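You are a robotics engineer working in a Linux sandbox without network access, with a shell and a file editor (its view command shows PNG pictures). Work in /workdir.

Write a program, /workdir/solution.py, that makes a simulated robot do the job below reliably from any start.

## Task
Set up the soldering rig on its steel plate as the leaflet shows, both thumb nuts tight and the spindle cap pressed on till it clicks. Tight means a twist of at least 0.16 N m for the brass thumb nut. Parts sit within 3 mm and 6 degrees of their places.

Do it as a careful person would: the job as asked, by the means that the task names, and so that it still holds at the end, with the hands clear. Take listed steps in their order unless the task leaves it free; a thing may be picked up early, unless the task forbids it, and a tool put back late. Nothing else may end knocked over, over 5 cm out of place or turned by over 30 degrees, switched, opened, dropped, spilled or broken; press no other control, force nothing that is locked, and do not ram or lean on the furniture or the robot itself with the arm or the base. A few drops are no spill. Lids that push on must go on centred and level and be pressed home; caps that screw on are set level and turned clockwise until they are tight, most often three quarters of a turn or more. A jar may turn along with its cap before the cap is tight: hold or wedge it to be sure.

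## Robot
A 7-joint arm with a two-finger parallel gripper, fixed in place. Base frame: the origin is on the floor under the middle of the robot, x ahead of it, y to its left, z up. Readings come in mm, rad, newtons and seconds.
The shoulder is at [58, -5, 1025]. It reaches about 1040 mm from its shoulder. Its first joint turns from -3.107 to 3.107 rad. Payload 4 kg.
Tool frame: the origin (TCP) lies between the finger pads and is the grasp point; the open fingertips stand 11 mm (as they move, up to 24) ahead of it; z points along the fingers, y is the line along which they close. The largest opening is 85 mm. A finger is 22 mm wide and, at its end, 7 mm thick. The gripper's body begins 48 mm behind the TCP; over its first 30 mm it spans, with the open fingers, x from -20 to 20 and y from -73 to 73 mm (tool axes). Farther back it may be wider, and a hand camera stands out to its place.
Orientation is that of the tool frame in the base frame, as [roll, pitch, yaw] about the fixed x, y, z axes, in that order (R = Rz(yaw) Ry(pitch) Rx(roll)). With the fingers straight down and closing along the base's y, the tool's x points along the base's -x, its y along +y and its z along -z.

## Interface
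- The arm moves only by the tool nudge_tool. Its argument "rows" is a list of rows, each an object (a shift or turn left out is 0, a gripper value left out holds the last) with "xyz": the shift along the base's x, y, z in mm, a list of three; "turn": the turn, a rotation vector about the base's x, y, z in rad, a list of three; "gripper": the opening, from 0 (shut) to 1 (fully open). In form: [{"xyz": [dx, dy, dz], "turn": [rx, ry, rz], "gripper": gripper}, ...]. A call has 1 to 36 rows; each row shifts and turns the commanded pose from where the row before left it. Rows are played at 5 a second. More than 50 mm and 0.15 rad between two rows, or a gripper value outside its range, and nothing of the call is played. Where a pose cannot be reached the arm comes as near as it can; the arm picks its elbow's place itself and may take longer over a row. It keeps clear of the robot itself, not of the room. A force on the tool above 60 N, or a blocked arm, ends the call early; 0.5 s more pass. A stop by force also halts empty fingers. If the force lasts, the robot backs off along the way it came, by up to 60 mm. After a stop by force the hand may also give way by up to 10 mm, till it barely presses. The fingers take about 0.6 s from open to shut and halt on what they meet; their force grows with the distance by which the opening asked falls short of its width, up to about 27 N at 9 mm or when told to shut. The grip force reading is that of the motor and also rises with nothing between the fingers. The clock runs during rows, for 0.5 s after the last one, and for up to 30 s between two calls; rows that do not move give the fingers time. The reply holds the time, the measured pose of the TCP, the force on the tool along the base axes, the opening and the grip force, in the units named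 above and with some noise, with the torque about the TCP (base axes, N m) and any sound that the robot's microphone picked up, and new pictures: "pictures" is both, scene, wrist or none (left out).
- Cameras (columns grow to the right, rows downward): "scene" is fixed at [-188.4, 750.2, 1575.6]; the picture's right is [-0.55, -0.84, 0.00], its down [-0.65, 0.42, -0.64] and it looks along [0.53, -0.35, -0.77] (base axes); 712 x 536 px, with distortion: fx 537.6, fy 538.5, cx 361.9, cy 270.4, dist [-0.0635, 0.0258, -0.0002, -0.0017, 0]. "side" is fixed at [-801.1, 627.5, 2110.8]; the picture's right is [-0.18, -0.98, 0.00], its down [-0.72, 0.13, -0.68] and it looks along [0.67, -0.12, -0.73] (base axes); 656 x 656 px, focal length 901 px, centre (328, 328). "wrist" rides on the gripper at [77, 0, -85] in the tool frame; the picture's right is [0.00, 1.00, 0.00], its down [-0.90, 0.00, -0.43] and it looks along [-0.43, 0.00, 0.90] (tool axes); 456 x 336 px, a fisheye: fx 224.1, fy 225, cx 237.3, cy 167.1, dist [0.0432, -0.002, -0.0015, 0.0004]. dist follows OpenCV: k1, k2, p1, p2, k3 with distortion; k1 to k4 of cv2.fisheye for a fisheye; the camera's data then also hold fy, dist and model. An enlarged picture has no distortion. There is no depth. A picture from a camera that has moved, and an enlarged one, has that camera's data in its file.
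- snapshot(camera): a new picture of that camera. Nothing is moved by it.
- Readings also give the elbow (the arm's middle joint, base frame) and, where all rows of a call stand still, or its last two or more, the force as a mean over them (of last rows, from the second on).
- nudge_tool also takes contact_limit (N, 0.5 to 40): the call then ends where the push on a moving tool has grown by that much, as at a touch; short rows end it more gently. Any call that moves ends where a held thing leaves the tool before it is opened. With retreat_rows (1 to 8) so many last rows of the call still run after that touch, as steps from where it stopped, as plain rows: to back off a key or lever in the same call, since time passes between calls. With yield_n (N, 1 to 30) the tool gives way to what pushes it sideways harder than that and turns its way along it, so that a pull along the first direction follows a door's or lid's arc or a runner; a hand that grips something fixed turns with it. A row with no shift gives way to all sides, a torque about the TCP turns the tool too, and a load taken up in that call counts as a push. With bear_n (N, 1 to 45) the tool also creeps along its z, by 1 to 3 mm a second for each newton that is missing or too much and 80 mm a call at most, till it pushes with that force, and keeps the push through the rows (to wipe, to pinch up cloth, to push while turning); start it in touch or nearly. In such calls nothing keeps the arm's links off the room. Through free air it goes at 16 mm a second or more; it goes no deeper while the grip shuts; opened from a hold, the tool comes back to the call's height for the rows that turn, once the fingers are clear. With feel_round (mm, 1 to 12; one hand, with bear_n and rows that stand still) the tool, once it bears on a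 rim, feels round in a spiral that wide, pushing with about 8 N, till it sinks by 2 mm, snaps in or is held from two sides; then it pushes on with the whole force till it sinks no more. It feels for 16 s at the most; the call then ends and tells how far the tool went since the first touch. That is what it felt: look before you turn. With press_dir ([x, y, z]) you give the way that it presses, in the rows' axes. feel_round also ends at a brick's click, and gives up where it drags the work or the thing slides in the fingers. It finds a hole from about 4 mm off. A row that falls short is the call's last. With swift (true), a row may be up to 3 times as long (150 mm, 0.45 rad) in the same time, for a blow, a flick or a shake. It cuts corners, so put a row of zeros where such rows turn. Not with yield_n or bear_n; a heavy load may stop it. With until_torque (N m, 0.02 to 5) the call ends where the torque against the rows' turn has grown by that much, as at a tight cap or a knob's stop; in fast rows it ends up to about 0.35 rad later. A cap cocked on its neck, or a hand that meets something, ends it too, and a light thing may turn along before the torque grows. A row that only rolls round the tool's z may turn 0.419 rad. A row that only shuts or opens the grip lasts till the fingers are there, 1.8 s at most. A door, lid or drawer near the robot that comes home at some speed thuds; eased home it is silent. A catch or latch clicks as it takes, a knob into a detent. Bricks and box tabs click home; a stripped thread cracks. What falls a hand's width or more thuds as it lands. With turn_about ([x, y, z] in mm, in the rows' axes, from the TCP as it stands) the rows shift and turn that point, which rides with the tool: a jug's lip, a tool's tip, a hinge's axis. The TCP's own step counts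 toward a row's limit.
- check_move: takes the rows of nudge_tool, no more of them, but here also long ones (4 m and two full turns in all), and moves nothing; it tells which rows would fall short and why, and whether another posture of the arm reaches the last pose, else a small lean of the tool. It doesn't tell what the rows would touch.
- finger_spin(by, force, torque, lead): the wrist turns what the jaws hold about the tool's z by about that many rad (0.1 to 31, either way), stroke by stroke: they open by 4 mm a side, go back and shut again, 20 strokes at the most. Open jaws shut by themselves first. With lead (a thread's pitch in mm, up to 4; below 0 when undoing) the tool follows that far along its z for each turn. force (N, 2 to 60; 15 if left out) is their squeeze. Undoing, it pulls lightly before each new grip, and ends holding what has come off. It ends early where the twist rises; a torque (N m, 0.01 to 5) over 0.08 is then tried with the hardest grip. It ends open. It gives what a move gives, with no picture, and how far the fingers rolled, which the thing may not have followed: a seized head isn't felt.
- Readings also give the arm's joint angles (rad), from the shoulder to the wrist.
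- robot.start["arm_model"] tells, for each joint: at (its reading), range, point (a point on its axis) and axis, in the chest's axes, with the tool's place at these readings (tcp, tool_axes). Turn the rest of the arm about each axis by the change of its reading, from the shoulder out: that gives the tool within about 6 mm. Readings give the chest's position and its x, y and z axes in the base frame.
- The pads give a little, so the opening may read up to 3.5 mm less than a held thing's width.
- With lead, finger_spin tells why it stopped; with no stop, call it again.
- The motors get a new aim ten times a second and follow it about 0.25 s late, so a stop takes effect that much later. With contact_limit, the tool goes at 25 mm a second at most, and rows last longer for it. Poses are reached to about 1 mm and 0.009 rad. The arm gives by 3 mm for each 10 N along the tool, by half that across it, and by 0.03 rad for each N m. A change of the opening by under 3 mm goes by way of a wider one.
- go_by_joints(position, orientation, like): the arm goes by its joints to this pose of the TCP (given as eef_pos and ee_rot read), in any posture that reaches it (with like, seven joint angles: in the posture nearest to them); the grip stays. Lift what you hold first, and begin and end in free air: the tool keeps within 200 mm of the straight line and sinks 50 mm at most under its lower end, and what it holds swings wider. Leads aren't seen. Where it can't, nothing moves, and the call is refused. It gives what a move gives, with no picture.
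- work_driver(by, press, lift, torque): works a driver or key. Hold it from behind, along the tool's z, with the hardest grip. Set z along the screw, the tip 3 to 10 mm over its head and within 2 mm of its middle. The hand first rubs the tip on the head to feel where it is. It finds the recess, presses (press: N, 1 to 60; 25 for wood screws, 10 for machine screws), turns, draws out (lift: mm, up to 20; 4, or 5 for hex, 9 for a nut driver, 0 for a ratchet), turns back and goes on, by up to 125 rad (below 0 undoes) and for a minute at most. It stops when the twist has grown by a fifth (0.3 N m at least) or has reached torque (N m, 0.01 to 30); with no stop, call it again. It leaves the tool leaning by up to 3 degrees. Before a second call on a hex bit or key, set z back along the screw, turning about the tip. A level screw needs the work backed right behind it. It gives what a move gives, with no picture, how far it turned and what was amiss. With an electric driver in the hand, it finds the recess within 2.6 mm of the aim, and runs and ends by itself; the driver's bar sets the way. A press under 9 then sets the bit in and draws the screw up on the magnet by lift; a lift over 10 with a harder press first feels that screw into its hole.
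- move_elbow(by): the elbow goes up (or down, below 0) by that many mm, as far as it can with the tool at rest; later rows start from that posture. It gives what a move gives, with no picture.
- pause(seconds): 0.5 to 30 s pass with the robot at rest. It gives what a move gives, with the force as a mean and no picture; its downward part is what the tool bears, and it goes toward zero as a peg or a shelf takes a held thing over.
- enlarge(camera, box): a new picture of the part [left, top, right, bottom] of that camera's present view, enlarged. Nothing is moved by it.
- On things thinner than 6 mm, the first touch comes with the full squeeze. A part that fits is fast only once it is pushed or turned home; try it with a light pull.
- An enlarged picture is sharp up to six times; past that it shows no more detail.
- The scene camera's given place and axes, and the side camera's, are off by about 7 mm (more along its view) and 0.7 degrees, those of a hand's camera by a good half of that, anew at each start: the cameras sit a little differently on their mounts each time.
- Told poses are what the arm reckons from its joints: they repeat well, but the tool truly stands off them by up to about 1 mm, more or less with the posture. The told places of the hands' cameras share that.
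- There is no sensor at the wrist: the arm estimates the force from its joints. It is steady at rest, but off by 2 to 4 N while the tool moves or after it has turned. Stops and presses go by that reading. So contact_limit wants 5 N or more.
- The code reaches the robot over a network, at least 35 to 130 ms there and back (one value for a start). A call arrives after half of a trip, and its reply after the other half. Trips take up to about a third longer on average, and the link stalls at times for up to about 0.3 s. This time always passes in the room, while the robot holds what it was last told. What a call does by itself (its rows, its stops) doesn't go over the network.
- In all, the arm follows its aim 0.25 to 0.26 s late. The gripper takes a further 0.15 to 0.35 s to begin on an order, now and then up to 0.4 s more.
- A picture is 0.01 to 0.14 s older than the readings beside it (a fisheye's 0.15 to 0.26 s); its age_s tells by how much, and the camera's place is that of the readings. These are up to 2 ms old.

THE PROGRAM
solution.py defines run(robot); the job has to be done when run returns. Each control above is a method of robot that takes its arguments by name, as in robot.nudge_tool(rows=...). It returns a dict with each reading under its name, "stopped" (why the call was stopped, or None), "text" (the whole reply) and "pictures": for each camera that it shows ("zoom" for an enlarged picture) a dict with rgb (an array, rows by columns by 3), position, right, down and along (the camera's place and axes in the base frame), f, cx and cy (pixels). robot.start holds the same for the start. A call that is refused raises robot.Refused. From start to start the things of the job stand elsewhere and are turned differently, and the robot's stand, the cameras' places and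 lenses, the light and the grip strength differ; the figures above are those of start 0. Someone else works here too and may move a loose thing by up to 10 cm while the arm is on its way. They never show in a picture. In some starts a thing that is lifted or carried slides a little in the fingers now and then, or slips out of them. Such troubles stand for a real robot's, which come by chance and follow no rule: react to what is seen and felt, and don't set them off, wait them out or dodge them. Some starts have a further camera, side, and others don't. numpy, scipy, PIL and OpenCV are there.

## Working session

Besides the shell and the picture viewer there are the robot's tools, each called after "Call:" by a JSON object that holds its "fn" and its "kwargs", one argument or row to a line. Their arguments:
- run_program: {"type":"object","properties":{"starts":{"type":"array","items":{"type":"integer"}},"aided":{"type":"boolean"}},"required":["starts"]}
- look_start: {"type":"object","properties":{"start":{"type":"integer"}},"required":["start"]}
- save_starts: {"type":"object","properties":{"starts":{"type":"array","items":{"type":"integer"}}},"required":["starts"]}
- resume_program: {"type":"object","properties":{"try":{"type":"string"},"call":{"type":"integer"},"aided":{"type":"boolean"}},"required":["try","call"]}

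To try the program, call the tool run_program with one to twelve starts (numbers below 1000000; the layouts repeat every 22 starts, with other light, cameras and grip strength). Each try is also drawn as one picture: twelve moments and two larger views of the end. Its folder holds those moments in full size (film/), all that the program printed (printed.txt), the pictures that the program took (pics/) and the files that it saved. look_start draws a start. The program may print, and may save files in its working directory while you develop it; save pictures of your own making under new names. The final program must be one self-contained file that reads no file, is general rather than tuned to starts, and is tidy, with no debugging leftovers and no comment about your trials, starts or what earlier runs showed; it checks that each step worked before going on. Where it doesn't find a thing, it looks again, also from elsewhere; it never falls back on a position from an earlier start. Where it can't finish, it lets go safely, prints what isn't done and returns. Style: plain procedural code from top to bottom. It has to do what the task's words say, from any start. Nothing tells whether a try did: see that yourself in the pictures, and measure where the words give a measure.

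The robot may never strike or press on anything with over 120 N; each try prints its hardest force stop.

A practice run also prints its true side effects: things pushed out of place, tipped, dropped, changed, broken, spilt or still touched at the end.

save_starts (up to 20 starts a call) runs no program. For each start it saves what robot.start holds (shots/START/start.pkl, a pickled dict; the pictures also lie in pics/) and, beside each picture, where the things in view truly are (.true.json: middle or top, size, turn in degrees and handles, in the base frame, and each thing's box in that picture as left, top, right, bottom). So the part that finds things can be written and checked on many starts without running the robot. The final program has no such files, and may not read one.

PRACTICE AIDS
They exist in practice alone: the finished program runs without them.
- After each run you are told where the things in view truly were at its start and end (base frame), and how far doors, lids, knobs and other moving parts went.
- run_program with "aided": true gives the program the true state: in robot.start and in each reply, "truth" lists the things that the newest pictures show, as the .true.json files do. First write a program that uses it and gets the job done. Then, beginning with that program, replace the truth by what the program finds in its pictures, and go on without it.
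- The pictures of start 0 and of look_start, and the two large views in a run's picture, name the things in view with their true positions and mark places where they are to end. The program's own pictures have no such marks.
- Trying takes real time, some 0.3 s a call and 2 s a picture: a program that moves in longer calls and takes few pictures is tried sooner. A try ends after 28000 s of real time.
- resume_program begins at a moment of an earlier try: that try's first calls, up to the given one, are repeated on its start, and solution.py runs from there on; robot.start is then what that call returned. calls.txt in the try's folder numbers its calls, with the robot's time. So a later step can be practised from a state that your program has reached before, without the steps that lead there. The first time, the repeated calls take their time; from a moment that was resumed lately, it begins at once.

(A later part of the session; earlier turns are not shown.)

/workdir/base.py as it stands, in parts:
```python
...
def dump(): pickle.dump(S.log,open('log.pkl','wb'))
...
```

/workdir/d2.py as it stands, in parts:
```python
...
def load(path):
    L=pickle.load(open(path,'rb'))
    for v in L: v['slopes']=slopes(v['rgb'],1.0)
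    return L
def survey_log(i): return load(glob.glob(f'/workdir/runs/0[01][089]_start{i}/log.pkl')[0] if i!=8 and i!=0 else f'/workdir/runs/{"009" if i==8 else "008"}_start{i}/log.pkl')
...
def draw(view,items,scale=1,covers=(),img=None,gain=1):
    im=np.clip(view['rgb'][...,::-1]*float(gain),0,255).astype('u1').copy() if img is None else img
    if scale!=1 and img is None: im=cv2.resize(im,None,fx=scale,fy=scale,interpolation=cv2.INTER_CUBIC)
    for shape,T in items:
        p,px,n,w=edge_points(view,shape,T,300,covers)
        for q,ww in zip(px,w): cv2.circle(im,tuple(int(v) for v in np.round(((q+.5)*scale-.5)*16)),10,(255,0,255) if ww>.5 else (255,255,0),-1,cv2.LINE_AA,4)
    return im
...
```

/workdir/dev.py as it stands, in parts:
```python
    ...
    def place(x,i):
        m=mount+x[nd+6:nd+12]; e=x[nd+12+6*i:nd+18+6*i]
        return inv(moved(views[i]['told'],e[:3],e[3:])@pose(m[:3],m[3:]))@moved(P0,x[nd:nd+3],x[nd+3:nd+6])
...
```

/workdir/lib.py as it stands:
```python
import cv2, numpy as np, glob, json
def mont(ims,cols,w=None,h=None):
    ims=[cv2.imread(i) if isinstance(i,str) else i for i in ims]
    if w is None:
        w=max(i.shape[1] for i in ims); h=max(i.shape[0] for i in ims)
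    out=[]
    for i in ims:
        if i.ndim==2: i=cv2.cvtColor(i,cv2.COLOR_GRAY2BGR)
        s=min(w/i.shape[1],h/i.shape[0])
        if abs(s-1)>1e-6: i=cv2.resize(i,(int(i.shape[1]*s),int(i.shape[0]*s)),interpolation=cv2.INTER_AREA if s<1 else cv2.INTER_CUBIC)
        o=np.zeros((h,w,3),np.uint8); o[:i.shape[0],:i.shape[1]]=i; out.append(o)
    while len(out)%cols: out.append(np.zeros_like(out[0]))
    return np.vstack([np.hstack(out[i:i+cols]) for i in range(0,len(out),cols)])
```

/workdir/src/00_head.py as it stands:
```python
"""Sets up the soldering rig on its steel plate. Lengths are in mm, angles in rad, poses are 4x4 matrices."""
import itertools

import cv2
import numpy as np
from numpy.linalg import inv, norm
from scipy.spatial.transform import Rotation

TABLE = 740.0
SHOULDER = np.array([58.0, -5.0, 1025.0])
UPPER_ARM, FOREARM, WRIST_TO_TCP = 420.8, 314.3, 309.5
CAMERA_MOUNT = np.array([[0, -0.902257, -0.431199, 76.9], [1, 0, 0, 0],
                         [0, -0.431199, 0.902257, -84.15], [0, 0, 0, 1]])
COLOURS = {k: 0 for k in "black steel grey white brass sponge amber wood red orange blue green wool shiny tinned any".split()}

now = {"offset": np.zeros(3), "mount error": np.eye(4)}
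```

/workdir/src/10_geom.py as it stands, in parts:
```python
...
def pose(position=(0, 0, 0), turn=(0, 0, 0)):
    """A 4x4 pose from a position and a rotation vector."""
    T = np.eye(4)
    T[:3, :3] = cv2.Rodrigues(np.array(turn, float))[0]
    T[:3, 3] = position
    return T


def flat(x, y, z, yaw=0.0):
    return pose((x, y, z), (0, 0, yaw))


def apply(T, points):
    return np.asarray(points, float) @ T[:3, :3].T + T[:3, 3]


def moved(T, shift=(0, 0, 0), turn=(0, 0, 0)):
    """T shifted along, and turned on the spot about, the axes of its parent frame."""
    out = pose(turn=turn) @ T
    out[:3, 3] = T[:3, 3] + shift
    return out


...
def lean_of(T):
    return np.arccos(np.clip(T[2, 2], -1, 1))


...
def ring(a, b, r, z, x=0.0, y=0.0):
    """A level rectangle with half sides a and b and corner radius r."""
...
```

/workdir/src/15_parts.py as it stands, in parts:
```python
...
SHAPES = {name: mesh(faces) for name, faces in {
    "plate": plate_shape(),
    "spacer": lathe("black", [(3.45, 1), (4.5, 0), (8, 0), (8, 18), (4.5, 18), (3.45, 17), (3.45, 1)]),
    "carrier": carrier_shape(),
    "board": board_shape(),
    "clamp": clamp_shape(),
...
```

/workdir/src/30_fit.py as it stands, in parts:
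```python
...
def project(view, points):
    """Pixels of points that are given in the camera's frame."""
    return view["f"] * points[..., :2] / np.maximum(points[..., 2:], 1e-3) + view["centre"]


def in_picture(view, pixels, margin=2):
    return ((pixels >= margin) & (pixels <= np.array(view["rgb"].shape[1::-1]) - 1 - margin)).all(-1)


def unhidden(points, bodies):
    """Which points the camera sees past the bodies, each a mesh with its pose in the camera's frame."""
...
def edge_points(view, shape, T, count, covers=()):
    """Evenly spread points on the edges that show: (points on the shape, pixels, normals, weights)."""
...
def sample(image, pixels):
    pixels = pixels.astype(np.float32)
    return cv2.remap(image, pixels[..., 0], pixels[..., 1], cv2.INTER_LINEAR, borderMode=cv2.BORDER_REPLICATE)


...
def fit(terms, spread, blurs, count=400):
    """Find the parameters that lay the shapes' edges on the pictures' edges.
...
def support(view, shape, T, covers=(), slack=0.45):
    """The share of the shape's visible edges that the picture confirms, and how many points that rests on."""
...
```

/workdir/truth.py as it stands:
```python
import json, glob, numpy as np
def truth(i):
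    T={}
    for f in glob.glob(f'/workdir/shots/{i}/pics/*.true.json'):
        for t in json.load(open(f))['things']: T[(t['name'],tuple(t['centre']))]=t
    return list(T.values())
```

```bash
cd /workdir; python - <<'E'
s=open('src/00_head.py').read()
a=s.index('COLOURS ='); b=s.index('now = ')
s=s[:a]+'''
# Tones against the bare table, as logarithms: brightness, red over green, blue over green, play in brightness.
COLOURS = {"table": (0.0, 0.0, 0.0, 0.15), "white": (-0.05, 0.01, -0.01, 0.2), "tinned": (0.0, -0.03, 0.03, 0.25),
           "grey": (-0.4, -0.03, 0.025, 0.15), "shiny": (-0.4, -0.02, 0.01, 0.2), "steel": (-0.7, -0.07, 0.09, 0.2),
           "black": (-1.3, -0.01, 0.01, 0.3), "amber": (-0.55, 0.26, -1.1, 0.25), "brass": (-0.5, 0.18, -0.85, 0.35),
           "wool": (-1.2, 0.2, -0.88, 0.35), "sponge": (-0.4, 0.13, -0.75, 0.2), "red": (-0.9, 0.93, -0.2, 0.3),
           "orange": (-0.8, 0.53, -0.5, 0.25), "green": (-0.85, -0.38, -0.18, 0.25),
           "blue": (-0.67, -0.38, 0.35, 0.25), "any": (0.0, 0.0, 0.0, 1.0)}

'''+s[b:]
open('src/00_head.py','w').write(s)
E
cat > src/40_find.py <<'E'
# ---------------------------------------------------------------- finding things

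def table_colour(rgb):
    """The colour of the brightest wide patches of a picture."""
    small = cv2.resize(rgb, None, fx=0.25, fy=0.25, interpolation=cv2.INTER_AREA).astype(np.float32)
    darkest = cv2.erode(small.min(2), np.ones((5, 5)))
    return np.median(small[darkest >= 0.93 * np.percentile(darkest, 92)], 0)


def likeness(view):
    """For each pixel and each of the colours, how well they agree, from 0 to 255."""
    if "likeness" not in view:
        white = now["white"] * np.clip(table_colour(view["rgb"]).sum() / now["white"].sum(), 0.8, 1.25)
        tone = np.log(cv2.GaussianBlur(view["rgb"].astype(np.float32), (0, 0), 1.2) / white.astype(np.float32) + 0.05)
        light, red, blue = tone.mean(2) - 0.05, tone[..., 0] - tone[..., 1], tone[..., 2] - tone[..., 1]
        maps = [np.exp(-0.5 * ((light + 0.05 - l) / play) ** 2
                       - 0.5 * ((red - r) ** 2 + (blue - b) ** 2) / (0.045 + 0.25 * np.hypot(r, b)) ** 2)
                for l, r, b, play in COLOURS.values()]
        view["likeness"] = (255 * np.stack(maps, -1)).astype(np.uint8)
    return view["likeness"]


def camera(view):
    """From the base frame to the frame of the camera that took the view."""
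    return inv(view["told"] @ now["mount error"])


def colour_spots(shape, turn, count=90):
    """Spots on a turned shape that rests on z = 0, and a halo round it: (points, normals, colours, sign)."""
    random = np.random.default_rng(0)
    normals = shape["normal"] @ turn[:3, :3].T
    share = shape["area"] * np.clip(normals[:, 2] + 0.4, 0, 1) * (shape["colour"] != list(COLOURS).index("any"))
    face = np.searchsorted(np.cumsum(share) / share.sum(), (np.arange(count) + 0.5) / count)
    points = apply(turn, (shape["tri"][face] * random.dirichlet([1, 1, 1], count)[..., None]).sum(1))
    corners = apply(turn, shape["corners"])
    hull = cv2.convexHull(corners[:, :2].astype(np.float32))[:, 0]
    side = np.roll(hull, -1, 0) - hull
    ends = np.cumsum(norm(side, axis=1))
    along = (np.arange(24) + 0.5) / 24 * ends[-1]
    k = np.searchsorted(ends, along)
    way = side[k] / norm(side[k], axis=1, keepdims=True)
    out = np.c_[way[:, 1], -way[:, 0], np.zeros(24)]
    halo = np.c_[hull[k] + side[k] - way * (ends[k] - along)[:, None], np.zeros(24)] + 4 * out
    main = np.bincount(shape["colour"][face]).argmax()
    return (np.r_[points, halo, halo + [0, 0, np.percentile(points[:, 2], 80)]], np.r_[normals[face], out, -out],
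            np.r_[shape["colour"][face], np.full(48, main)], np.arange(count + 48) < count)


def colour_scores(views, spots, places):
    """How well the pictures' colours suit the spots when those are shifted to each of the places."""
    points, normals, colours, own = spots
    sums = np.zeros((4, len(places)))
    for view in views:
        T = camera(view)
        middle = apply(T, places + points.mean(0))
        near = np.nonzero(in_picture(view, project(view, middle), -20))[0]
        if len(near):
            seen = apply(T, places[near]).astype(np.float32)[:, None] + (points @ T[:3, :3].T).astype(np.float32)
            pixels = np.rint(project(view, seen)).astype(np.int32)
            shows = (middle[near] @ (normals @ T[:3, :3].T).T < 0) & in_picture(view, pixels, 0)
            like = likeness(view)[pixels[..., 1] * shows, pixels[..., 0] * shows, colours] * shows
            sums[:, near] += [like[:, own].sum(1), shows[:, own].sum(1), like[:, ~own].sum(1), shows[:, ~own].sum(1)]
    return (sums[0] / (sums[1] + 0.1 * own.sum()) - 0.8 * sums[2] / (sums[3] + 1)) / 255


def guesses(views, name, turns, middle, radius, heights, count):
    """Rough poses at which the colours speak for a part, the likeliest first."""
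    shape = SHAPES[name]
    size = np.sort(np.ptp(shape["corners"], axis=0)[:2])
    step = np.clip(size[0] / 7, 2, 12)
    span = np.arange(-radius, radius, step)
    grid = np.stack(np.meshgrid(span + middle[0], span + middle[1], heights), -1).reshape(-1, 3)
    spots = colour_spots(shape, turns[0])
    core = np.argsort(norm(spots[0][:90, :2], axis=1) - 100 * (spots[1][:90, 2] > 0.5))[:12]
    first = colour_scores(views, [s[core] for s in spots], grid)
    grid = grid[np.argsort(-first)[:max(100000 // len(turns) // 4, 1500)]]
    scores = np.array([colour_scores(views, colour_spots(shape, turn), grid) for turn in turns])
    best, score = scores.argmax(0), scores.max(0)
    found = []
    while len(found) < count and score.max() > 0.03:
        k = score.argmax()
        found.append((score[k], moved(turns[best[k]], grid[k])))
        score[norm((grid - grid[k])[:, :2], axis=1) < 0.7 * size[0]] = 0
    return found


E
cat >> d2.py <<'E'
SYM=dict(plate=1,spacer=0,carrier=2,board=1,clamp=1,nut=0,cradle=2,dish=4,jar=0,tin=0,sponge=4,spindle=0,spool=0,cap=0,iron=1)
E
cat > t1.py <<'E'
from d2 import *
res=pickle.load(open('calib.pkl','rb'))
for i in [int(a) for a in sys.argv[1:]]:
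    L=survey_log(i); M,P=res[i]; S=[v for v in L if v['tag']=='survey']
    now['mount error']=M; now['white']=np.median([table_colour(v['rgb']) for v in S],0)
    mid=P[[n for n,_ in P].index('plate')][1][:3,3]; line=f'{i}: '; t=time.time()
    for n in SYM:
        size=np.ptp(SHAPES[n]['corners'],axis=0)[:2]
        k=1 if SYM[n]==0 else int(np.clip(size.max()/size.min()*20,24,72))//SYM[n]
        turns=[flat(0,0,0,a*2*np.pi/max(SYM[n],1)/k) for a in range(k)]
        G=guesses(S,n,turns,mid,520,[754] if n in('carrier','board','clamp') else [740,748] if size.max()<30 else [740],12)
        rk=[]
        for m,T in P:
            if m==n:
                r=[j for j,(s,g) in enumerate(G) if norm((g-T)[:2,3])<max(6,size.min()*.2)]
                rk.append(f'{r[0]}({G[r[0]][0]:.2f})' if r else 'X')
        if n!='cap': line+=n+' '+','.join(rk)+'/%.2f '%(G[min(len(G)-1,2 if n in('spacer','clamp','nut') else 1)][0])
    print(line,round(time.time()-t,1),flush=True)
E
export MALLOC_MMAP_THRESHOLD_=2000000000 MALLOC_TRIM_THRESHOLD_=2000000000 OMP_NUM_THREADS=1 OPENBLAS_NUM_THREADS=1
python t1.py 0 1 2 3 4 5 6 7 8 9 > a.txt & python t1.py 10 11 12 13 14 15 16 17 18 19 > b.txt; wait; cat a.txt b.txt
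```

```text
0: plate 0(0.53)/0.25 spacer 2(0.50),5(0.46)/0.50 carrier 0(0.74)/0.48 board 0(0.38)/0.35 clamp 0(0.57),2(0.54)/0.54 nut 0(0.54)/0.43 cradle X/0.59 dish 7(0.31)/0.42 jar X/0.38 tin 0(0.51)/0.46 sponge 0(0.67)/0.21 spindle 6(0.51)/0.63 spool 0(0.47)/0.35 iron 0(0.58)/0.53  27.0
1: plate 0(0.55)/0.28 spacer 10(0.43),3(0.52)/0.55 carrier 0(0.79)/0.50 board 3(0.36)/0.40 clamp 0(0.61),2(0.55)/0.55 nut 1(0.48)/0.45 cradle 1(0.45)/0.45 dish 5(0.32)/0.42 jar X/0.35 tin 0(0.46)/0.27 sponge 0(0.74)/0.22 spindle 2(0.62)/0.65 spool 0(0.44)/0.30 iron 0(0.57)/0.54  30.7
2: plate 0(0.58)/0.24 spacer 8(0.35),5(0.36)/0.37 carrier 0(0.64)/0.48 board 4(0.35)/0.42 clamp 2(0.47),0(0.51)/0.47 nut 0(0.58)/0.53 cradle 0(0.52)/0.44 dish 5(0.24)/0.34 jar X/0.31 tin 0(0.38)/0.29 sponge 0(0.63)/0.18 spindle X/0.54 spool 0(0.54)/0.38 iron 0(0.49)/0.44  26.9
3: plate 0(0.60)/0.26 spacer 5(0.44),X/0.49 carrier 0(0.80)/0.52 board 8(0.27)/0.32 clamp 1(0.61),0(0.63)/0.61 nut 0(0.53)/0.48 cradle X/0.55 dish X/0.46 jar X/0.33 tin 0(0.47)/0.41 sponge 0(0.67)/0.21 spindle 4(0.53)/0.60 spool 0(0.38)/0.25 iron 0(0.54)/0.49  26.5
4: plate 0(0.54)/0.25 spacer 9(0.43),6(0.47)/0.51 carrier 0(0.73)/0.47 board 0(0.44)/0.40 clamp 2(0.53),0(0.61)/0.53 nut 0(0.58)/0.45 cradle X/0.68 dish 1(0.45)/0.45 jar X/0.35 tin 1(0.45)/0.45 sponge 0(0.69)/0.18 spindle X/0.70 spool 0(0.48)/0.35 iron 0(0.60)/0.56  25.4
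5: plate 0(0.52)/0.25 spacer 9(0.46),X/0.53 carrier 0(0.78)/0.50 board 0(0.45)/0.37 clamp 0(0.69),1(0.68)/0.61 nut 9(0.38)/0.47 cradle 9(0.35)/0.53 dish X/0.43 jar X/0.38 tin 0(0.52)/0.36 sponge 0(0.64)/0.22 spindle X/0.67 spool 0(0.48)/0.37 iron 0(0.57)/0.52  26.8
6: plate 0(0.55)/0.26 spacer 3(0.47),6(0.43)/0.48 carrier 0(0.77)/0.48 board 7(0.29)/0.33 clamp 0(0.53),2(0.46)/0.46 nut /0.46 cradle X/0.55 dish X/0.49 jar X/0.30 tin 0(0.44)/0.41 sponge 0(0.61)/0.24 spindle X/0.64 spool 0(0.41)/0.31 iron X/0.49  29.0
7: plate 0(0.58)/0.24 spacer 11(0.35),3(0.45)/0.48 carrier 0(0.66)/0.45 board 0(0.46)/0.36 clamp 2(0.50),0(0.61)/0.50 nut 1(0.48)/0.45 cradle 4(0.40)/0.43 dish 3(0.36)/0.42 jar X/0.33 tin 0(0.42)/0.25 sponge 0(0.68)/0.18 spindle 2(0.50)/0.52 spool 0(0.47)/0.36 iron 0(0.56)/0.50  26.3
8: plate 0(0.62)/0.31 spacer 2(0.55),5(0.47)/0.55 carrier 0(0.79)/0.53 board 3(0.32)/0.36 clamp 0(0.64),2(0.62)/0.62 nut 2(0.43)/0.43 cradle 4(0.51)/0.53 dish X/0.46 jar X/0.33 tin 0(0.55)/0.45 sponge 0(0.68)/0.20 spindle X/0.62 spool 0(0.48)/0.29 iron 0(0.62)/0.60  27.0
9: plate 0(0.54)/0.25 spacer 6(0.46),X/0.52 carrier 0(0.70)/0.49 board 1(0.38)/0.38 clamp 0(0.60),1(0.60)/0.58 nut 1(0.53)/0.51 cradle 1(0.52)/0.52 dish 5(0.33)/0.39 jar X/0.31 tin 0(0.42)/0.37 sponge 0(0.55)/0.27 spindle X/0.63 spool 0(0.49)/0.32 iron 0(0.61)/0.56  25.3
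10: plate 0(0.62)/0.30 spacer 2(0.52),8(0.42)/0.52 carrier 0(0.84)/0.52 board 2(0.31)/0.33 clamp 0(0.63),2(0.59)/0.59 nut 1(0.60)/0.47 cradle X/0.50 dish X/0.47 jar X/0.29 tin 0(0.43)/0.37 sponge 0(0.74)/0.22 spindle X/0.68 spool 0(0.46)/0.29 iron 0(0.58)/0.53  29.0
11: plate 0(0.58)/0.29 spacer 2(0.43),1(0.46)/0.43 carrier 0(0.72)/0.53 board 5(0.27)/0.31 clamp 1(0.52),0(0.52)/0.51 nut /0.44 cradle X/0.47 dish X/0.46 jar X/0.32 tin 0(0.47)/0.42 sponge 0(0.68)/0.17 spindle X/0.52 spool 0(0.40)/0.28 iron 0(0.51)/0.46  30.6
12: plate 0(0.56)/0.26 spacer 9(0.42),1(0.54)/0.48 carrier 0(0.73)/0.45 board 2(0.32)/0.33 clamp 0(0.60),2(0.57)/0.57 nut 5(0.41)/0.45 cradle X/0.51 dish X/0.45 jar 2(0.30)/0.34 tin 0(0.48)/0.38 sponge 0(0.73)/0.17 spindle 2(0.61)/0.61 spool 0(0.47)/0.27 iron 0(0.48)/0.45  27.5
13: plate 0(0.56)/0.26 spacer X,8(0.46)/0.55 carrier 0(0.78)/0.48 board 5(0.32)/0.42 clamp 0(0.60),1(0.57)/0.56 nut 0(0.66)/0.45 cradle 10(0.44)/0.58 dish X/0.51 jar X/0.29 tin 0(0.49)/0.45 sponge 0(0.64)/0.16 spindle X/0.69 spool 0(0.55)/0.32 iron 0(0.57)/0.55  26.5
14: plate 0(0.56)/0.28 spacer 6(0.49),11(0.43)/0.56 carrier 0(0.77)/0.47 board 5(0.29)/0.37 clamp 0(0.60),1(0.58)/0.58 nut 0(0.64)/0.44 cradle X/0.63 dish X/0.47 jar X/0.38 tin 1(0.50)/0.50 sponge 0(0.65)/0.19 spindle X/0.70 spool 0(0.48)/0.34 iron 0(0.59)/0.54  27.0
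15: plate 0(0.49)/0.20 spacer 5(0.38),6(0.38)/0.42 carrier 0(0.69)/0.48 board 1(0.39)/0.39 clamp 0(0.70),1(0.69)/0.62 nut 0(0.62)/0.47 cradle 0(0.46)/0.33 dish X/0.30 jar X/0.21 tin 0(0.40)/0.21 sponge 0(0.67)/0.21 spindle X/0.47 spool 0(0.54)/0.29 iron 0(0.48)/0.45  29.1
16: plate 0(0.49)/0.27 spacer 3(0.42),0(0.51)/0.47 carrier 0(0.81)/0.55 board 1(0.34)/0.34 clamp 2(0.58),0(0.60)/0.58 nut 0(0.57)/0.46 cradle X/0.54 dish X/0.45 jar X/0.35 tin 1(0.47)/0.47 sponge 0(0.61)/0.18 spindle X/0.64 spool 0(0.44)/0.31 iron 0(0.54)/0.48  29.7
17: plate 0(0.54)/0.25 spacer 9(0.44),5(0.46)/0.53 carrier 0(0.72)/0.51 board 4(0.38)/0.40 clamp 0(0.63),2(0.58)/0.58 nut 5(0.42)/0.47 cradle 2(0.50)/0.53 dish 11(0.27)/0.39 jar X/0.34 tin 0(0.42)/0.39 sponge 0(0.68)/0.18 spindle 9(0.49)/0.67 spool 0(0.53)/0.31 iron 0(0.54)/0.48  26.0
18: plate 0(0.56)/0.27 spacer 9(0.39),7(0.43)/0.53 carrier 0(0.72)/0.52 board 8(0.26)/0.38 clamp 0(0.65),2(0.59)/0.59 nut 1(0.49)/0.45 cradle X/0.57 dish 9(0.28)/0.46 jar X/0.33 tin 0(0.43)/0.42 sponge 0(0.73)/0.19 spindle X/0.70 spool 0(0.43)/0.32 iron 0(0.60)/0.55  26.3
19: plate 0(0.51)/0.25 spacer X,3(0.50)/0.55 carrier 0(0.71)/0.43 board 7(0.29)/0.37 clamp 1(0.43),5(0.36)/0.42 nut 0(0.52)/0.44 cradle X/0.53 dish 7(0.31)/0.46 jar X/0.32 tin 0(0.50)/0.45 sponge 0(0.66)/0.23 spindle X/0.63 spool 0(0.44)/0.32 iron 0(0.44)/0.42  25.4
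```

```bash
cd /workdir; python - <<'E'
s=open('src/00_head.py').read()
s=s.replace('"shiny": (-0.4, -0.02, 0.01, 0.2)','"shiny": (-0.3, -0.02, 0.01, 0.5)').replace('"table": (0.0, 0.0, 0.0, 0.15)','"table": (0.0, 0.0, 0.0, 0.2)').replace('"any": (0.0, 0.0, 0.0, 1.0)','"wood": (-0.45, 0.25, -0.37, 0.25), "any": (0.0, 0.0, 0.0, 1.0)').replace('"grey": (-0.4, -0.03, 0.025, 0.15)','"grey": (-0.38, -0.03, 0.025, 0.2)')
open('src/00_head.py','w').write(s)
E
cat > src/40_find.py <<'E'
# ---------------------------------------------------------------- finding things

GROUND, BUSY, EDGES = len(COLOURS) + np.arange(3)


def table_colour(rgb):
    """The colour of the brightest wide patches of a picture."""
    small = cv2.resize(rgb, None, fx=0.25, fy=0.25, interpolation=cv2.INTER_AREA).astype(np.float32)
    darkest = cv2.erode(small.min(2), np.ones((5, 5)))
    return np.median(small[darkest >= 0.93 * np.percentile(darkest, 92)], 0)


def layers(view):
    """Maps from 0 to 255 of each colour, of bare ground, of edges near by, and of edges in eight directions."""
    if "layers" not in view:
        white = now["white"] * np.clip(table_colour(view["rgb"]).sum() / now["white"].sum(), 0.8, 1.25)
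        tone = np.log(cv2.GaussianBlur(view["rgb"].astype(np.float32), (0, 0), 1.2) / white.astype(np.float32) + 0.05)
        light, red, blue = tone.mean(2), tone[..., 0] - tone[..., 1], tone[..., 2] - tone[..., 1]
        colours = {name: np.exp(-0.5 * ((light - l) / play) ** 2
                                - 0.5 * ((red - r) ** 2 + (blue - b) ** 2) / (0.045 + 0.25 * np.hypot(r, b)) ** 2)
                   for name, (l, r, b, play) in COLOURS.items()}
        across, down, grain = view["slopes"]
        whole = (across ** 2 + down ** 2).sum(2) + 1e-9
        pixels = np.stack(np.meshgrid(*map(np.arange, whole.shape[::-1])), -1)
        edges = []
        for angle in np.arange(8) * np.pi / 8:
            way = np.array([np.cos(angle), np.sin(angle)], np.float32)
            slope = ((across * way[0] + down * way[1]) ** 2).sum(2)
            ridge = np.maximum(np.sqrt(slope) - np.sqrt(np.maximum(*(sample(slope, pixels + k * way) for k in (3, -3)))), 0)
            plain = (slope / whole) ** 4 * ridge ** 2 / (ridge ** 2 + grain ** 2)
            edges.append(cv2.GaussianBlur(cv2.dilate(plain, np.ones((3, 3))), (0, 0), 1.0))
        busy = cv2.dilate(np.max(edges, 0), np.ones((9, 9)))
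        ground = np.maximum(colours["table"], colours["wood"])
        view["layers"] = (255 * np.stack([*colours.values(), ground, busy, *edges], -1)).astype(np.uint8)
    return view["layers"]


def camera(view):
    """From the base frame to the frame of the camera that took the view."""
    return inv(view["told"] @ now["mount error"])


def colour_spots(shape, turn, count):
    """Spots spread over the upper faces of a turned shape: (points, colours)."""
    share = shape["area"] * np.clip(shape["normal"] @ turn[2, :3] + 0.5, 0, 1)
    share *= shape["colour"] != list(COLOURS).index("any")
    face = np.searchsorted(np.cumsum(share) / share.sum(), (np.arange(count) + 0.5) / count)
    mix = np.random.default_rng(0).dirichlet([1, 1, 1], count)
    return apply(turn, (shape["tri"][face] * mix[..., None]).sum(1)), shape["colour"][face]


def read_off(view, places, points, layer):
    """For each place, the sum of the layers' values at these offsets from it, and how many were in the picture."""
    T = camera(view)
    pixels = project(view, apply(T, places).astype(np.float32)[:, None] + (points @ T[:3, :3].T).astype(np.float32))
    inside = in_picture(view, pixels, 0)
    u, v = (np.rint(pixels).astype(np.int32) * inside[..., None]).transpose(2, 0, 1)
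    return (layers(view)[v, u, layer] * inside).sum(1) / 255, inside.sum(1)


def likely_places(views, shape, turn, grid):
    """How well each place suits a part, whichever way it points: its colours, on bare ground, with edges near."""
    points, colours = colour_spots(shape, turn, 100)
    radius = norm(apply(turn, shape["corners"])[:, :2], axis=1).max()
    core = np.nonzero(norm(points[:, :2], axis=1) < max(1.1 * np.ptp(points[:, :2], axis=0).min() / 2, 6))[0]
    core = core[np.linspace(0, len(core) - 1, 12).astype(int)]
    halo = ring(radius + 8, radius + 8, radius + 8, 0)[1::3]
    sums = np.zeros((3, 2, len(grid)))
    for view in views:
        near = in_picture(view, project(view, apply(camera(view), grid)), 0)
        for k, probe in enumerate(((points[core], colours[core]), (halo, GROUND), (points[core], BUSY))):
            sums[k][:, near] += read_off(view, grid[near], *probe)
    colour, ground, busy = sums[:, 0] / (sums[:, 1] + 2)
    return colour * (0.15 + ground) * (0.1 + busy if radius < 30 else 1)


def rough_scores(views, shape, turn, places):
    """How well the pictures suit the colours and the edges of a turned shape at each place."""
    spots, colours = colour_spots(shape, turn, 50)
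    corners = apply(turn, shape["corners"])
    ways = ring(1, 1, 1, 0)[1::2]
    halo = corners[(ways @ corners.T).argmax(1)] * [1, 1, 0] + 7 * ways
    sums = np.zeros((3, 2, len(places)))
    for view in views:
        pixels = project(view, apply(camera(view), places))
        tiles = np.where(in_picture(view, pixels, -20), (pixels + 20) // 125 @ [1, 10], -1)
        for tile in np.unique(tiles[tiles >= 0]):
            near = tiles == tile
            middle = places[near].mean(0)
            T = camera(view) @ moved(turn, middle)
            points, _, normals, weight = edge_points(view, shape, T, 90)
            shows = unhidden(apply(camera(view), np.r_[spots, halo] + middle), [(shape, T)])
            way = np.rint(np.arctan2(normals[:, 1], normals[:, 0]) * 8 / np.pi).astype(int) % 8
            probes = ((spots[shows[:50]], colours[shows[:50]]), (halo[shows[50:]], GROUND),
                      (apply(turn, points[weight > 0.5]), EDGES + way[weight > 0.5]))
            for k, probe in enumerate(probes):
                sums[k][:, near] += read_off(view, places[near], *probe)
    colour, ground, edges = sums[:, 0] / (sums[:, 1] + 4)
    return colour * (0.3 + 0.7 * ground) * edges ** 2


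def guesses(views, name, turns, middle, radius, heights, count):
    """Rough poses at which the pictures speak for a part, the likeliest first."""
    shape = SHAPES[name]
    size = np.ptp(shape["corners"], axis=0)[:2].min()
    span = np.arange(-radius, radius, np.clip(size / 14, 2.5, 5))
    grid = np.stack(np.meshgrid(span + middle[0], span + middle[1], heights), -1).reshape(-1, 3)
    likely = likely_places(views, shape, turns[0], grid)
    grid = grid[np.argsort(-likely)[:min(max(60000 // len(turns), 1500), (likely > 0.4 * likely.max()).sum())]]
    scores = np.array([rough_scores(views, shape, turn, grid) for turn in turns])
    best, score = scores.argmax(0), scores.max(0)
    found = []
    while len(found) < count and score.max() > 0.003:
        k = score.argmax()
        found.append((score[k], moved(turns[best[k]], grid[k])))
        score[norm((grid - grid[k])[:, :2], axis=1) < 0.7 * size] = 0
    return found


E
sed -i 's/k=1 if SYM\[n\]==0 else .*/k=1 if SYM[n]==0 else int(np.clip(norm(size)*.7,24,72))\/\/SYM[n]/; s/t=time.time()$/t=time.time(); tt=[]/; s/        G=guesses/        t1=time.time(); G=guesses/; s/        rk=\[\]/        rk=[]; tt.append(time.time()-t1)/; s/,flush=True/,np.round(tt).astype(int),flush=True/' t1.py
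export MALLOC_MMAP_THRESHOLD_=2000000000 MALLOC_TRIM_THRESHOLD_=2000000000 OMP_NUM_THREADS=1 OPENBLAS_NUM_THREADS=1
python t1.py 0 1 2 > a.txt & python t1.py 10 13 19 > b.txt; wait; cat a.txt b.txt
```

```text
0: plate 0(0.19)/0.19 spacer 1(0.27),0(0.28)/0.13 carrier 0(0.16)/0.04 board 0(0.10)/0.02 clamp 0(0.18),1(0.18)/0.10 nut 1(0.18)/0.04 cradle 0(0.25)/0.08 dish 0(0.23)/0.10 jar 0(0.20)/0.04 tin 0(0.18)/0.04 sponge 0(0.39)/0.39 spindle 0(0.32)/0.09 spool 0(0.26)/0.02 iron 0(0.21)/0.09  59.0 [20  3  3  4  2  3  5  2  3  1  1  4  1  3  6]
1: plate 0(0.13)/0.01 spacer 2(0.17),0(0.30)/0.17 carrier 0(0.18)/0.04 board 0(0.14)/0.02 clamp 0(0.19),1(0.17)/0.09 nut 0(0.22)/0.04 cradle 0(0.15)/0.08 dish 0(0.17)/0.07 jar 0(0.17)/0.05 tin 0(0.15)/0.03 sponge 0(0.24)/0.24 spindle 0(0.29)/0.11 spool 0(0.20)/0.02 iron 0(0.17)/0.07  62.2 [20  3  3  4  2  3  6  4  3  1  1  4  1  3  5]
2: plate 0(0.12)/0.12 spacer 2(0.10),0(0.16)/0.10 carrier 0(0.13)/0.04 board 0(0.14)/0.01 clamp 0(0.18),1(0.14)/0.07 nut 0(0.21)/0.02 cradle 0(0.12)/0.04 dish 0(0.06)/0.03 jar 0(0.11)/0.02 tin 0(0.09)/0.01 sponge 0(0.11)/0.00 spindle 0(0.23)/0.04 spool 0(0.17)/0.01 iron 0(0.05)/0.02  46.4 [13  3  2  4  2  2  3  2  2  1  1  3  1  3  6]
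10: plate 0(0.11)/0.01 spacer 0(0.27),2(0.18)/0.18 carrier 0(0.14)/0.03 board 0(0.13)/0.03 clamp 0(0.29),1(0.20)/0.12 nut 1(0.21)/0.19 cradle 0(0.21)/0.07 dish 0(0.16)/0.09 jar 0(0.20)/0.05 tin 0(0.13)/0.02 sponge 0(0.28)/0.28 spindle 0(0.13)/0.11 spool 0(0.15)/0.01 iron 0(0.12)/0.07  60.7 [24  3  2  4  2  2  4  3  2  1  1  4  1  3  6]
13: plate 0(0.21)/0.00 spacer 0(0.24),1(0.22)/0.15 carrier 0(0.13)/0.03 board X/0.01 clamp 1(0.16),0(0.17)/0.08 nut 0(0.37)/0.19 cradle 0(0.14)/0.05 dish 0(0.13)/0.05 jar 0(0.15)/0.04 tin 0(0.14)/0.02 sponge 0(0.31)/0.31 spindle 0(0.12)/0.09 spool 0(0.21)/0.01 iron 0(0.13)/0.05  58.9 [20  3  3  3  1  2  5  4  2  1  1  4  1  2  5]
19: plate 0(0.16)/0.01 spacer 3(0.02),0(0.28)/0.04 carrier 0(0.19)/0.04 board 0(0.10)/0.03 clamp 1(0.09),0(0.11)/0.07 nut 0(0.25)/0.05 cradle 0(0.16)/0.06 dish 0(0.16)/0.05 jar 0(0.17)/0.04 tin 0(0.13)/0.02 sponge 0(0.22)/0.22 spindle 0(0.21)/0.11 spool 0(0.15)/0.01 iron 0(0.12)/0.06  64.4 [22  3  3  6  2  3  5  2  3  1  1  5  1  3  7]
```

```bash
cd /workdir; python - <<'E'
s=open('src/40_find.py').read()
s=s.replace("max(60000 // len(turns), 1500)","max(60000 // len(turns), 4000)")
s+='''def resting(shape, turn):
    """The turned shape, set down on z = 0 with its middle over the origin."""
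    corners = apply(turn, shape["corners"])
    return moved(turn, -np.r_[(corners.max(0) + corners.min(0))[:2] / 2, corners[:, 2].min()])


def upright_turns(name):
    shape, repeats = SHAPES[name], SYMMETRY[name]
    count = int(np.clip(0.7 * norm(np.ptp(shape["corners"], axis=0)[:2]), 24, 72)) // repeats if repeats else 1
    return [resting(shape, flat(0, 0, 0, 2 * np.pi * k / count / max(repeats, 1))) for k in range(count)]


def toppled_turns(name):
    tips = [(0, k * np.pi / 4, 0) for k in (1, 2, 3, 4)] if SYMMETRY[name] == 0 else [(k * np.pi / 2, 0, 0) for k in (1, 2, 3)]
    return [resting(SHAPES[name], flat(0, 0, 0, yaw) @ pose(turn=tip))
            for tip in tips for yaw in np.arange(24) * np.pi / 12 if SYMMETRY[name] or tip[1] < 3 or yaw == 0]


def refine(views, name, T, spread, blurs, covers=lambda view: ()):
    """The pose near T that suits the pictures best; spread gives the play in place, height, lean and yaw."""
    terms = [(view, SHAPES[name], lambda x, C=camera(view): C @ moved(T, x[:3], x[3:]), covers(view))
             for view in views if in_picture(view, project(view, apply(camera(view), T[:3, 3])), -150)]
    x = fit(terms, np.array(spread)[[0, 0, 1, 2, 2, 3]], blurs)
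    return moved(T, x[:3], x[3:])


def agreement(views, name, T, covers=lambda view: ()):
    """How far the pictures bear out a part at this pose, from 0 to 1: by its edges, and by its colours."""
    shape = SHAPES[name]
    spots, colours = colour_spots(shape, T, 150)
    edges, colour = np.zeros(2), np.zeros(2)
    for view in views:
        share, count = support(view, shape, camera(view) @ T, covers(view))
        if count:
            edges += share * count, count
            shows = unhidden(apply(camera(view), spots), [(shape, camera(view) @ T), *covers(view)])
            colour += np.ravel(read_off(view, np.zeros((1, 3)), spots[shows], colours[shows]))
    return edges[0] / (edges[1] + 20), colour[0] / (colour[1] + 5)


'''
open('src/40_find.py','w').write(s)
s=open('src/15_parts.py').read()
s=s.rstrip('\n')+'''

# How many turns about its upright bring a part onto itself; 0 for a round part.
SYMMETRY = {"plate": 1, "spacer": 0, "carrier": 2, "board": 1, "clamp": 1, "nut": 0, "cradle": 2, "dish": 4, "jar": 0,
            "tin": 0, "sponge": 4, "spindle": 0, "spool": 0, "cap": 0, "iron": 1}


'''
open('src/15_parts.py','w').write(s)
E
cat > t1.py <<'E'
from d2 import *
res=pickle.load(open('calib.pkl','rb'))
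for i in [int(a) for a in sys.argv[1:]]:
    L=survey_log(i); M,P=res[i]; S=[v for v in L if v['tag']=='survey']
    now['mount error']=M; now['white']=np.median([table_colour(v['rgb']) for v in S],0)
    mid=P[[n for n,_ in P].index('plate')][1][:3,3]; out=[]
    for n in list(SYM)[1:]+['nut2']:
        top=n=='nut2'; n=n.rstrip('2')
        size=np.ptp(SHAPES[n]['corners'],axis=0)[:2]
        G=guesses(S,n,toppled_turns(n) if top else upright_turns(n),mid,520,[754] if n in('carrier','board','clamp') else [740,748] if size.max()<30 and not top else [740],6 if n in('spacer','cap','spindle','nut','clamp') else 3)
        for s,T in G:
            T=refine(S,n,T,(3,3,.3 if top else 1e-4,.1),(3,2,1.3,.9,.6,.5))
            e,c=agreement(S,n,T); d=min([norm((T-Q)[:3,3]) for m,Q in P if m==n]+[999])
            out.append((n,top,s,e,c,d,T))
    pickle.dump(out,open(f'/tmp/cand{i}.pkl','wb'))
E
export MALLOC_MMAP_THRESHOLD_=2000000000 MALLOC_TRIM_THRESHOLD_=2000000000 OMP_NUM_THREADS=1 OPENBLAS_NUM_THREADS=1
python t1.py 0 1 2 3 4 5 6 7 8 9 > a.txt 2>&1 & python t1.py 10 11 12 13 14 15 16 17 18 19 > b.txt 2>&1 ; wait; cat a.txt b.txt
```

```text
Still running in the background as job /tmp/bash_jobs.1000/e1c550dcb6fe (pid 2550).
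```

```bash
cd /workdir; cat /tmp/bash_jobs.1000/e1c550dcb6fe/stdout; cat > t2.py <<'E'
import pickle, numpy as np
np.set_printoptions(precision=2, suppress=True, linewidth=200)
C={i:pickle.load(open(f'/tmp/cand{i}.pkl','rb')) for i in range(20)}
need=dict(spacer=2,clamp=2,nut=2)
for n in 'spacer carrier board clamp nut cradle dish jar tin sponge spindle spool cap iron'.split():
    tr=np.array([(e,c,e*e*c**.5,i) for i in C for m,top,s,e,c,d,T in C[i] if m==n and not top and d<3]).reshape(-1,4)
    fa=np.array([(e,c,e*e*c**.5,i,d,*T[:2,3]) for i in C for m,top,s,e,c,d,T in C[i] if m==n and not top and d>=3]).reshape(-1,7)
    print(n,len(tr),'true e',np.percentile(tr[:,0],[0,10,50]) if len(tr) else '','c',np.percentile(tr[:,1],[0,50]) if len(tr) else '','s',np.percentile(tr[:,2],[0,10,50]) if len(tr) else '','false top',' '.join('%.2f,%.2f(%d)'%(r[0],r[1],r[3]) for r in fa[np.argsort(-fa[:,2])][:6]))
for i in C:
    print(i,' | '.join(n+' '+' '.join('%.2f%s'%(e*e*c**.5,'*' if d<3 else '') for m,top,s,e,c,d,T in sorted(C[i],key=lambda r:-r[3]**2*r[4]**.5) if m==n and top==tp)[:22] for n,tp in (('spacer',0),('cap',0),('nut',0),('nut',1),('spindle',0))))
E
python t2.py
```

```text
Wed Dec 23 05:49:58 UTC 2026
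spacer 40 true e [0.68 0.75 0.8 ] c [0.22 0.45] s [0.22 0.35 0.43] false top 0.74,0.48(7) 0.49,0.60(19) 0.49,0.58(17) 0.48,0.61(0) 0.48,0.62(4) 0.48,0.59(8)
carrier 20 true e [0.49 0.51 0.53] c [0.68 0.77] s [0.2  0.22 0.25] false top 0.36,0.64(5) 0.34,0.60(9) 0.33,0.57(2) 0.31,0.62(5) 0.32,0.56(19) 0.30,0.61(14)
board 19 true e [0.75 0.76 0.81] c [0.37 0.46] s [0.38 0.4  0.45] false top 0.38,0.37(5) 0.36,0.41(11) 0.35,0.46(10) 0.41,0.23(13) 0.34,0.49(1) 0.30,0.63(2)
clamp 50 true e [0.32 0.35 0.65] c [0.31 0.59] s [0.06 0.07 0.32] false top 0.58,0.52(2) 0.47,0.54(5) 0.43,0.52(17) 0.43,0.52(1) 0.47,0.35(6) 0.43,0.49(9)
nut 16 true e [0.66 0.68 0.74] c [0.43 0.5 ] s [0.29 0.32 0.4 ] false top 0.85,0.58(16) 0.84,0.55(3) 0.74,0.65(10) 0.77,0.54(11) 0.77,0.48(12) 0.77,0.47(1)
cradle 20 true e [0.46 0.48 0.54] c [0.58 0.67] s [0.17 0.18 0.24] false top 0.51,0.57(5) 0.36,0.76(4) 0.41,0.49(1) 0.37,0.52(5) 0.35,0.54(10) 0.30,0.72(16)
dish 16 true e [0.4  0.48 0.54] c [0.27 0.58] s [0.11 0.17 0.23] false top 0.57,0.52(16) 0.57,0.48(11) 0.52,0.59(18) 0.63,0.26(15) 0.45,0.37(1) 0.39,0.60(0)
jar 20 true e [0.54 0.56 0.6 ] c [0.38 0.55] s [0.21 0.23 0.27] false top 0.37,0.58(18) 0.31,0.50(6) 0.29,0.59(1) 0.30,0.42(13) 0.29,0.43(9) 0.30,0.36(14)
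tin 18 true e [0.42 0.45 0.5 ] c [0.34 0.49] s [0.12 0.13 0.18] false top 0.53,0.48(6) 0.50,0.47(19) 0.39,0.40(12) 0.28,0.64(16) 0.31,0.31(1) 0.28,0.34(7)
sponge 20 true e [0.74 0.76 0.82] c [0.59 0.69] s [0.42 0.5  0.54] false top 0.40,0.19(15) 0.25,0.20(15) 0.19,0.17(2)
spindle 21 true e [0.43 0.53 0.63] c [0.49 0.76] s [0.17 0.26 0.35] false top 0.55,0.74(19) 0.52,0.53(1) 0.40,0.60(7) 0.40,0.60(7) 0.41,0.47(17) 0.37,0.64(11)
spool 20 true e [0.73 0.75 0.77] c [0.46 0.53] s [0.36 0.39 0.43] false top 0.40,0.28(14) 0.39,0.18(7) 0.34,0.32(12) 0.32,0.35(8) 0.34,0.20(6) 0.30,0.27(1)
cap 0 true e  c  s  false top 0.91,0.60(8) 0.91,0.56(1) 0.90,0.55(12) 0.89,0.58(13) 0.88,0.60(17) 0.87,0.61(5)
iron 21 true e [0.49 0.51 0.58] c [0.39 0.51] s [0.17 0.18 0.24] false top 0.59,0.58(13) 0.55,0.46(8) 0.56,0.39(3) 0.54,0.39(8) 0.51,0.38(3) 0.48,0.50(5)
0 spacer 0.39* 0.37* 0.18 0.11  | cap 0.46 0.17 0.17 0.12 0. | nut 0.41* 0.36 0.04 0.04 0 | nut 0.39* 0.36 0.19 0.11 0 | spindle 0.33* 0.10 0.06 0.06 0
1 spacer 0.45* 0.40* 0.16 0.15  | cap 0.62 0.24 0.23 0.12 0. | nut 0.41* 0.41 0.06 0.06 0 | nut 0.42 0.39* 0.14 0.11 0 | spindle 0.36* 0.20 0.09 0.06 0
2 spacer 0.36* 0.29* 0.12 0.12  | cap 0.50 0.41 0.18 0.14 0. | nut 0.33 0.29 0.04 0.04 0. | nut 0.34 0.24 0.20 0.17 0. | spindle 0.40* 0.05 0.05 0.04 0
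3 spacer 0.48* 0.32* 0.14 0.13  | cap 0.57 0.21 0.21 0.14 0. | nut 0.52 0.40* 0.37 0.07 0 | nut 0.39* 0.28 0.20 0.13 0 | spindle 0.35* 0.09 0.08 0.07 0
4 spacer 0.43* 0.42* 0.18 0.05  | cap 0.55 0.55 0.21 0.20 0. | nut 0.35* 0.31 0.29 0.13 0 | nut 0.31 0.19 0.18 0.17 0. | spindle 0.32* 0.07 0.07 0.06 0
5 spacer 0.47* 0.45* 0.14 0.14  | cap 0.59 0.23 0.22 0.20 0. | nut 0.43* 0.38 0.07 0.07 0 | nut 0.31 0.31 0.20 0.13 0. | spindle 0.34* 0.08 0.05 0.05 0
6 spacer 0.44* 0.42* 0.17 0.13  | cap 0.57 0.22 0.16 0.11 0. | nut 0.26 0.06 0.06 0.06 0. | nut 0.30 0.23 0.16 0.11 0. | spindle 0.39* 0.09 0.07 0.05 0
7 spacer 0.38 0.33* 0.17 0.12 0 | cap 0.49 0.19 0.12 0.09 0. | nut 0.33 0.33* 0.27 0.08 0 | nut 0.41* 0.22 0.19 0.17 0 | spindle 0.27* 0.26* 0.12 0.12 
8 spacer 0.53* 0.48* 0.18 0.14  | cap 0.65 0.27 0.21 0.20 0. | nut 0.40* 0.32 0.27 0.05 0 | nut 0.34 0.32 0.23 0.15 0. | spindle 0.36* 0.11 0.06 0.06 0
9 spacer 0.44* 0.41* 0.16 0.13  | cap 0.51 0.19 0.18 0.15 0. | nut 0.39 0.37* 0.07 0.05 0 | nut 0.41* 0.25 0.16 0.10 0 | spindle 0.26* 0.06 0.06 0.05 0
10 spacer 0.48* 0.39* 0.14 0.13  | cap 0.56 0.45 0.20 0.14 0. | nut 0.44 0.36* 0.29 0.06 0 | nut 0.23 0.22 0.19 0.10 0. | spindle 0.21* 0.10 0.09 0.05 0
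11 spacer 0.49* 0.45* 0.15 0.07  | cap 0.53 0.25 0.21 0.17 0. | nut 0.44 0.06 0.06 0.04 0. | nut 0.29 0.15 0.09 0.08 0. | spindle 0.48* 0.11 0.11 0.09 0
12 spacer 0.53* 0.38* 0.13 0.13  | cap 0.60 0.25 0.20 0.19 0. | nut 0.42* 0.41 0.27 0.08 0 | nut 0.49 0.48 0.21 0.20 0. | spindle 0.35* 0.08 0.06 0.06 0
13 spacer 0.47* 0.43* 0.17 0.12  | cap 0.60 0.27 0.16 0.13 0. | nut 0.55* 0.40 0.26 0.05 0 | nut 0.63* 0.19 0.16 0.07 0 | spindle 0.17* 0.11 0.06 0.05 0
14 spacer 0.46* 0.43* 0.17 0.12  | cap 0.59 0.23 0.18 0.17 0. | nut 0.38* 0.33 0.32 0.05 0 | nut 0.40 0.21 0.18 0.10 0. | spindle 0.38* 0.09 0.06 0.05 0
15 spacer 0.41* 0.37* 0.11 0.11  | cap 0.48 0.20 0.17 0.16 0. | nut 0.40* 0.39 0.08 0.06 0 | nut 0.20 0.19 0.07 0.06 0. | spindle 0.28* 0.06 0.05 0.03 0
16 spacer 0.48* 0.44* 0.14 0.13  | cap 0.54 0.44 0.25 0.21 0. | nut 0.55 0.35 0.04 0.04 0. | nut 0.54 0.30 0.09 0.07 0. | spindle 0.50* 0.08 0.07 0.07 0
17 spacer 0.47* 0.47* 0.19 0.17  | cap 0.60 0.58 0.22 0.22 0. | nut 0.38 0.29* 0.05 0.05 0 | nut 0.42 0.32 0.06 0.06 0. | spindle 0.36* 0.11 0.07 0.07 0
18 spacer 0.41* 0.41* 0.15 0.09  | cap 0.49 0.17 0.17 0.10 0. | nut 0.46* 0.40 0.05 0.04 0 | nut 0.50 0.21 0.16 0.16 0. | spindle 0.37* 0.07 0.06 0.05 0
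19 spacer 0.39* 0.39* 0.22* 0.19 | cap 0.49 0.20 0.02 0.02 0. | nut 0.32* 0.28 0.05 0.05 0 | nut 0.27 0.21 0.20 0.20 0. | spindle 0.33* 0.26 0.06 0.06 0
```

```bash
cd /workdir; cat > t2.py <<'E'
from d2 import *
res=pickle.load(open('calib.pkl','rb')); out=[]
def crop(v,n,T,half=45):
    px=project(v,apply(camera(v),apply(T,SHAPES[n]['corners']).mean(0)))
    w=dict(v,rgb=cv2.getRectSubPix(v['rgb'],(2*half,2*half),tuple(px.astype(float))),centre=v['centre']-px+half-.5)
    return draw(w,[(SHAPES[n],camera(v)@T)],100/half*1.0,gain=1.2)
for i,n,top,rk in ((2,'nut',0,0),(2,'nut',0,1),(16,'nut',0,0),(16,'nut',0,1),(6,'nut',1,0),(11,'nut',1,0),(10,'nut',0,1),(16,'dish',0,0),(6,'tin',0,0),(7,'spacer',0,0),(19,'spindle',0,1),(1,'spindle',0,1),(2,'clamp',0,2),(13,'board',0,0),(19,'spacer',0,2),(5,'cradle',0,0)):
    L=survey_log(i); M,P=res[i]; S=[v for v in L if v['tag']=='survey']; now['mount error']=M
    c=sorted([r for r in pickle.load(open(f'/tmp/cand{i}.pkl','rb')) if r[0]==n and r[1]==top],key=lambda r:-r[3]**2*r[4]**.5)[rk]; T=c[-1]
    print(i,n,np.round(c[2:6],2),T[:3,3],round(np.degrees(lean_of(T))),[Q[:3,3] for m,Q in P if m==n])
    V=[v for v in S if in_picture(v,project(v,apply(camera(v),T[:3,3])),5)]
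    out+=[crop(v,n,T,25 if n in('nut','spacer') else 45) for v in (V[0],V[-1])]
cv2.imwrite('pics/a.png',mont(out,8,200,200))
E
python t2.py
```

```text
2 nut [0.21 0.67 0.54 5.33] [211.73 696.35 735.25] 0 [array([210.19, 694.38, 739.96])]
2 nut [  0.12   0.67   0.42 248.97] [303.77 463.67 739.74] 0 [array([210.19, 694.38, 739.96])]
16 nut [  0.16   0.85   0.58 287.01] [392.28 420.4  740.15] 0 [array([667.31, 338.37, 740.57])]
16 nut [0.18 0.69 0.53 4.26] [668.66 338.04 736.55] 0 [array([667.31, 338.37, 740.57])]
6 nut [  0.14   0.72   0.33 999.  ] [ 25.43 584.26 740.89] 13 []
11 nut [  0.17   0.62   0.55 999.  ] [ 75.53 662.23 751.61] 173 []
10 nut [0.21 0.69 0.56 0.09] [ 46.89 400.42 739.97] 0 [array([ 46.9 , 400.47, 740.05])]
16 dish [0.13 0.57 0.52 4.74] [656.22 235.1  735.17] 0 [array([654.89, 234.22, 739.63])]
6 tin [0.17 0.53 0.48 3.31] [622.65 341.57 742.36] 0 [array([624.97, 341.32, 740.01])]
7 spacer [0.26 0.74 0.48 3.18] [217.76 779.89 736.84] 0 [array([ 94.54, 490.15, 739.23]), array([216.99, 778.69, 739.68])]
19 spindle [ 0.11  0.55  0.74 13.19] [289.69 795.95 749.07] 0 [array([293.87, 804.35, 739.79])]
1 spindle [  0.11   0.52   0.53 137.18] [413.91 725.16 740.05] 0 [array([360.32, 598.88, 740.3 ])]
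2 clamp [0.04 0.36 0.39 4.77] [284.63 628.22 751.65] 0 [array([287.92, 624.83, 752.27]), array([339.  , 573.93, 752.56])]
13 board [ 0.03  0.41  0.23 14.15] [212.78 574.19 757.59] 0 [array([202.75, 584.13, 756.61])]
19 spacer [0.02 0.68 0.22 0.52] [ 19.86 521.42 747.19] 0 [array([ 19.75, 521.43, 747.7 ]), array([318.41, 698.62, 739.83])]
5 cradle [0.19 0.63 0.65 0.25] [619.82 170.83 739.93] 0 [array([620.  , 170.73, 739.79])]
```

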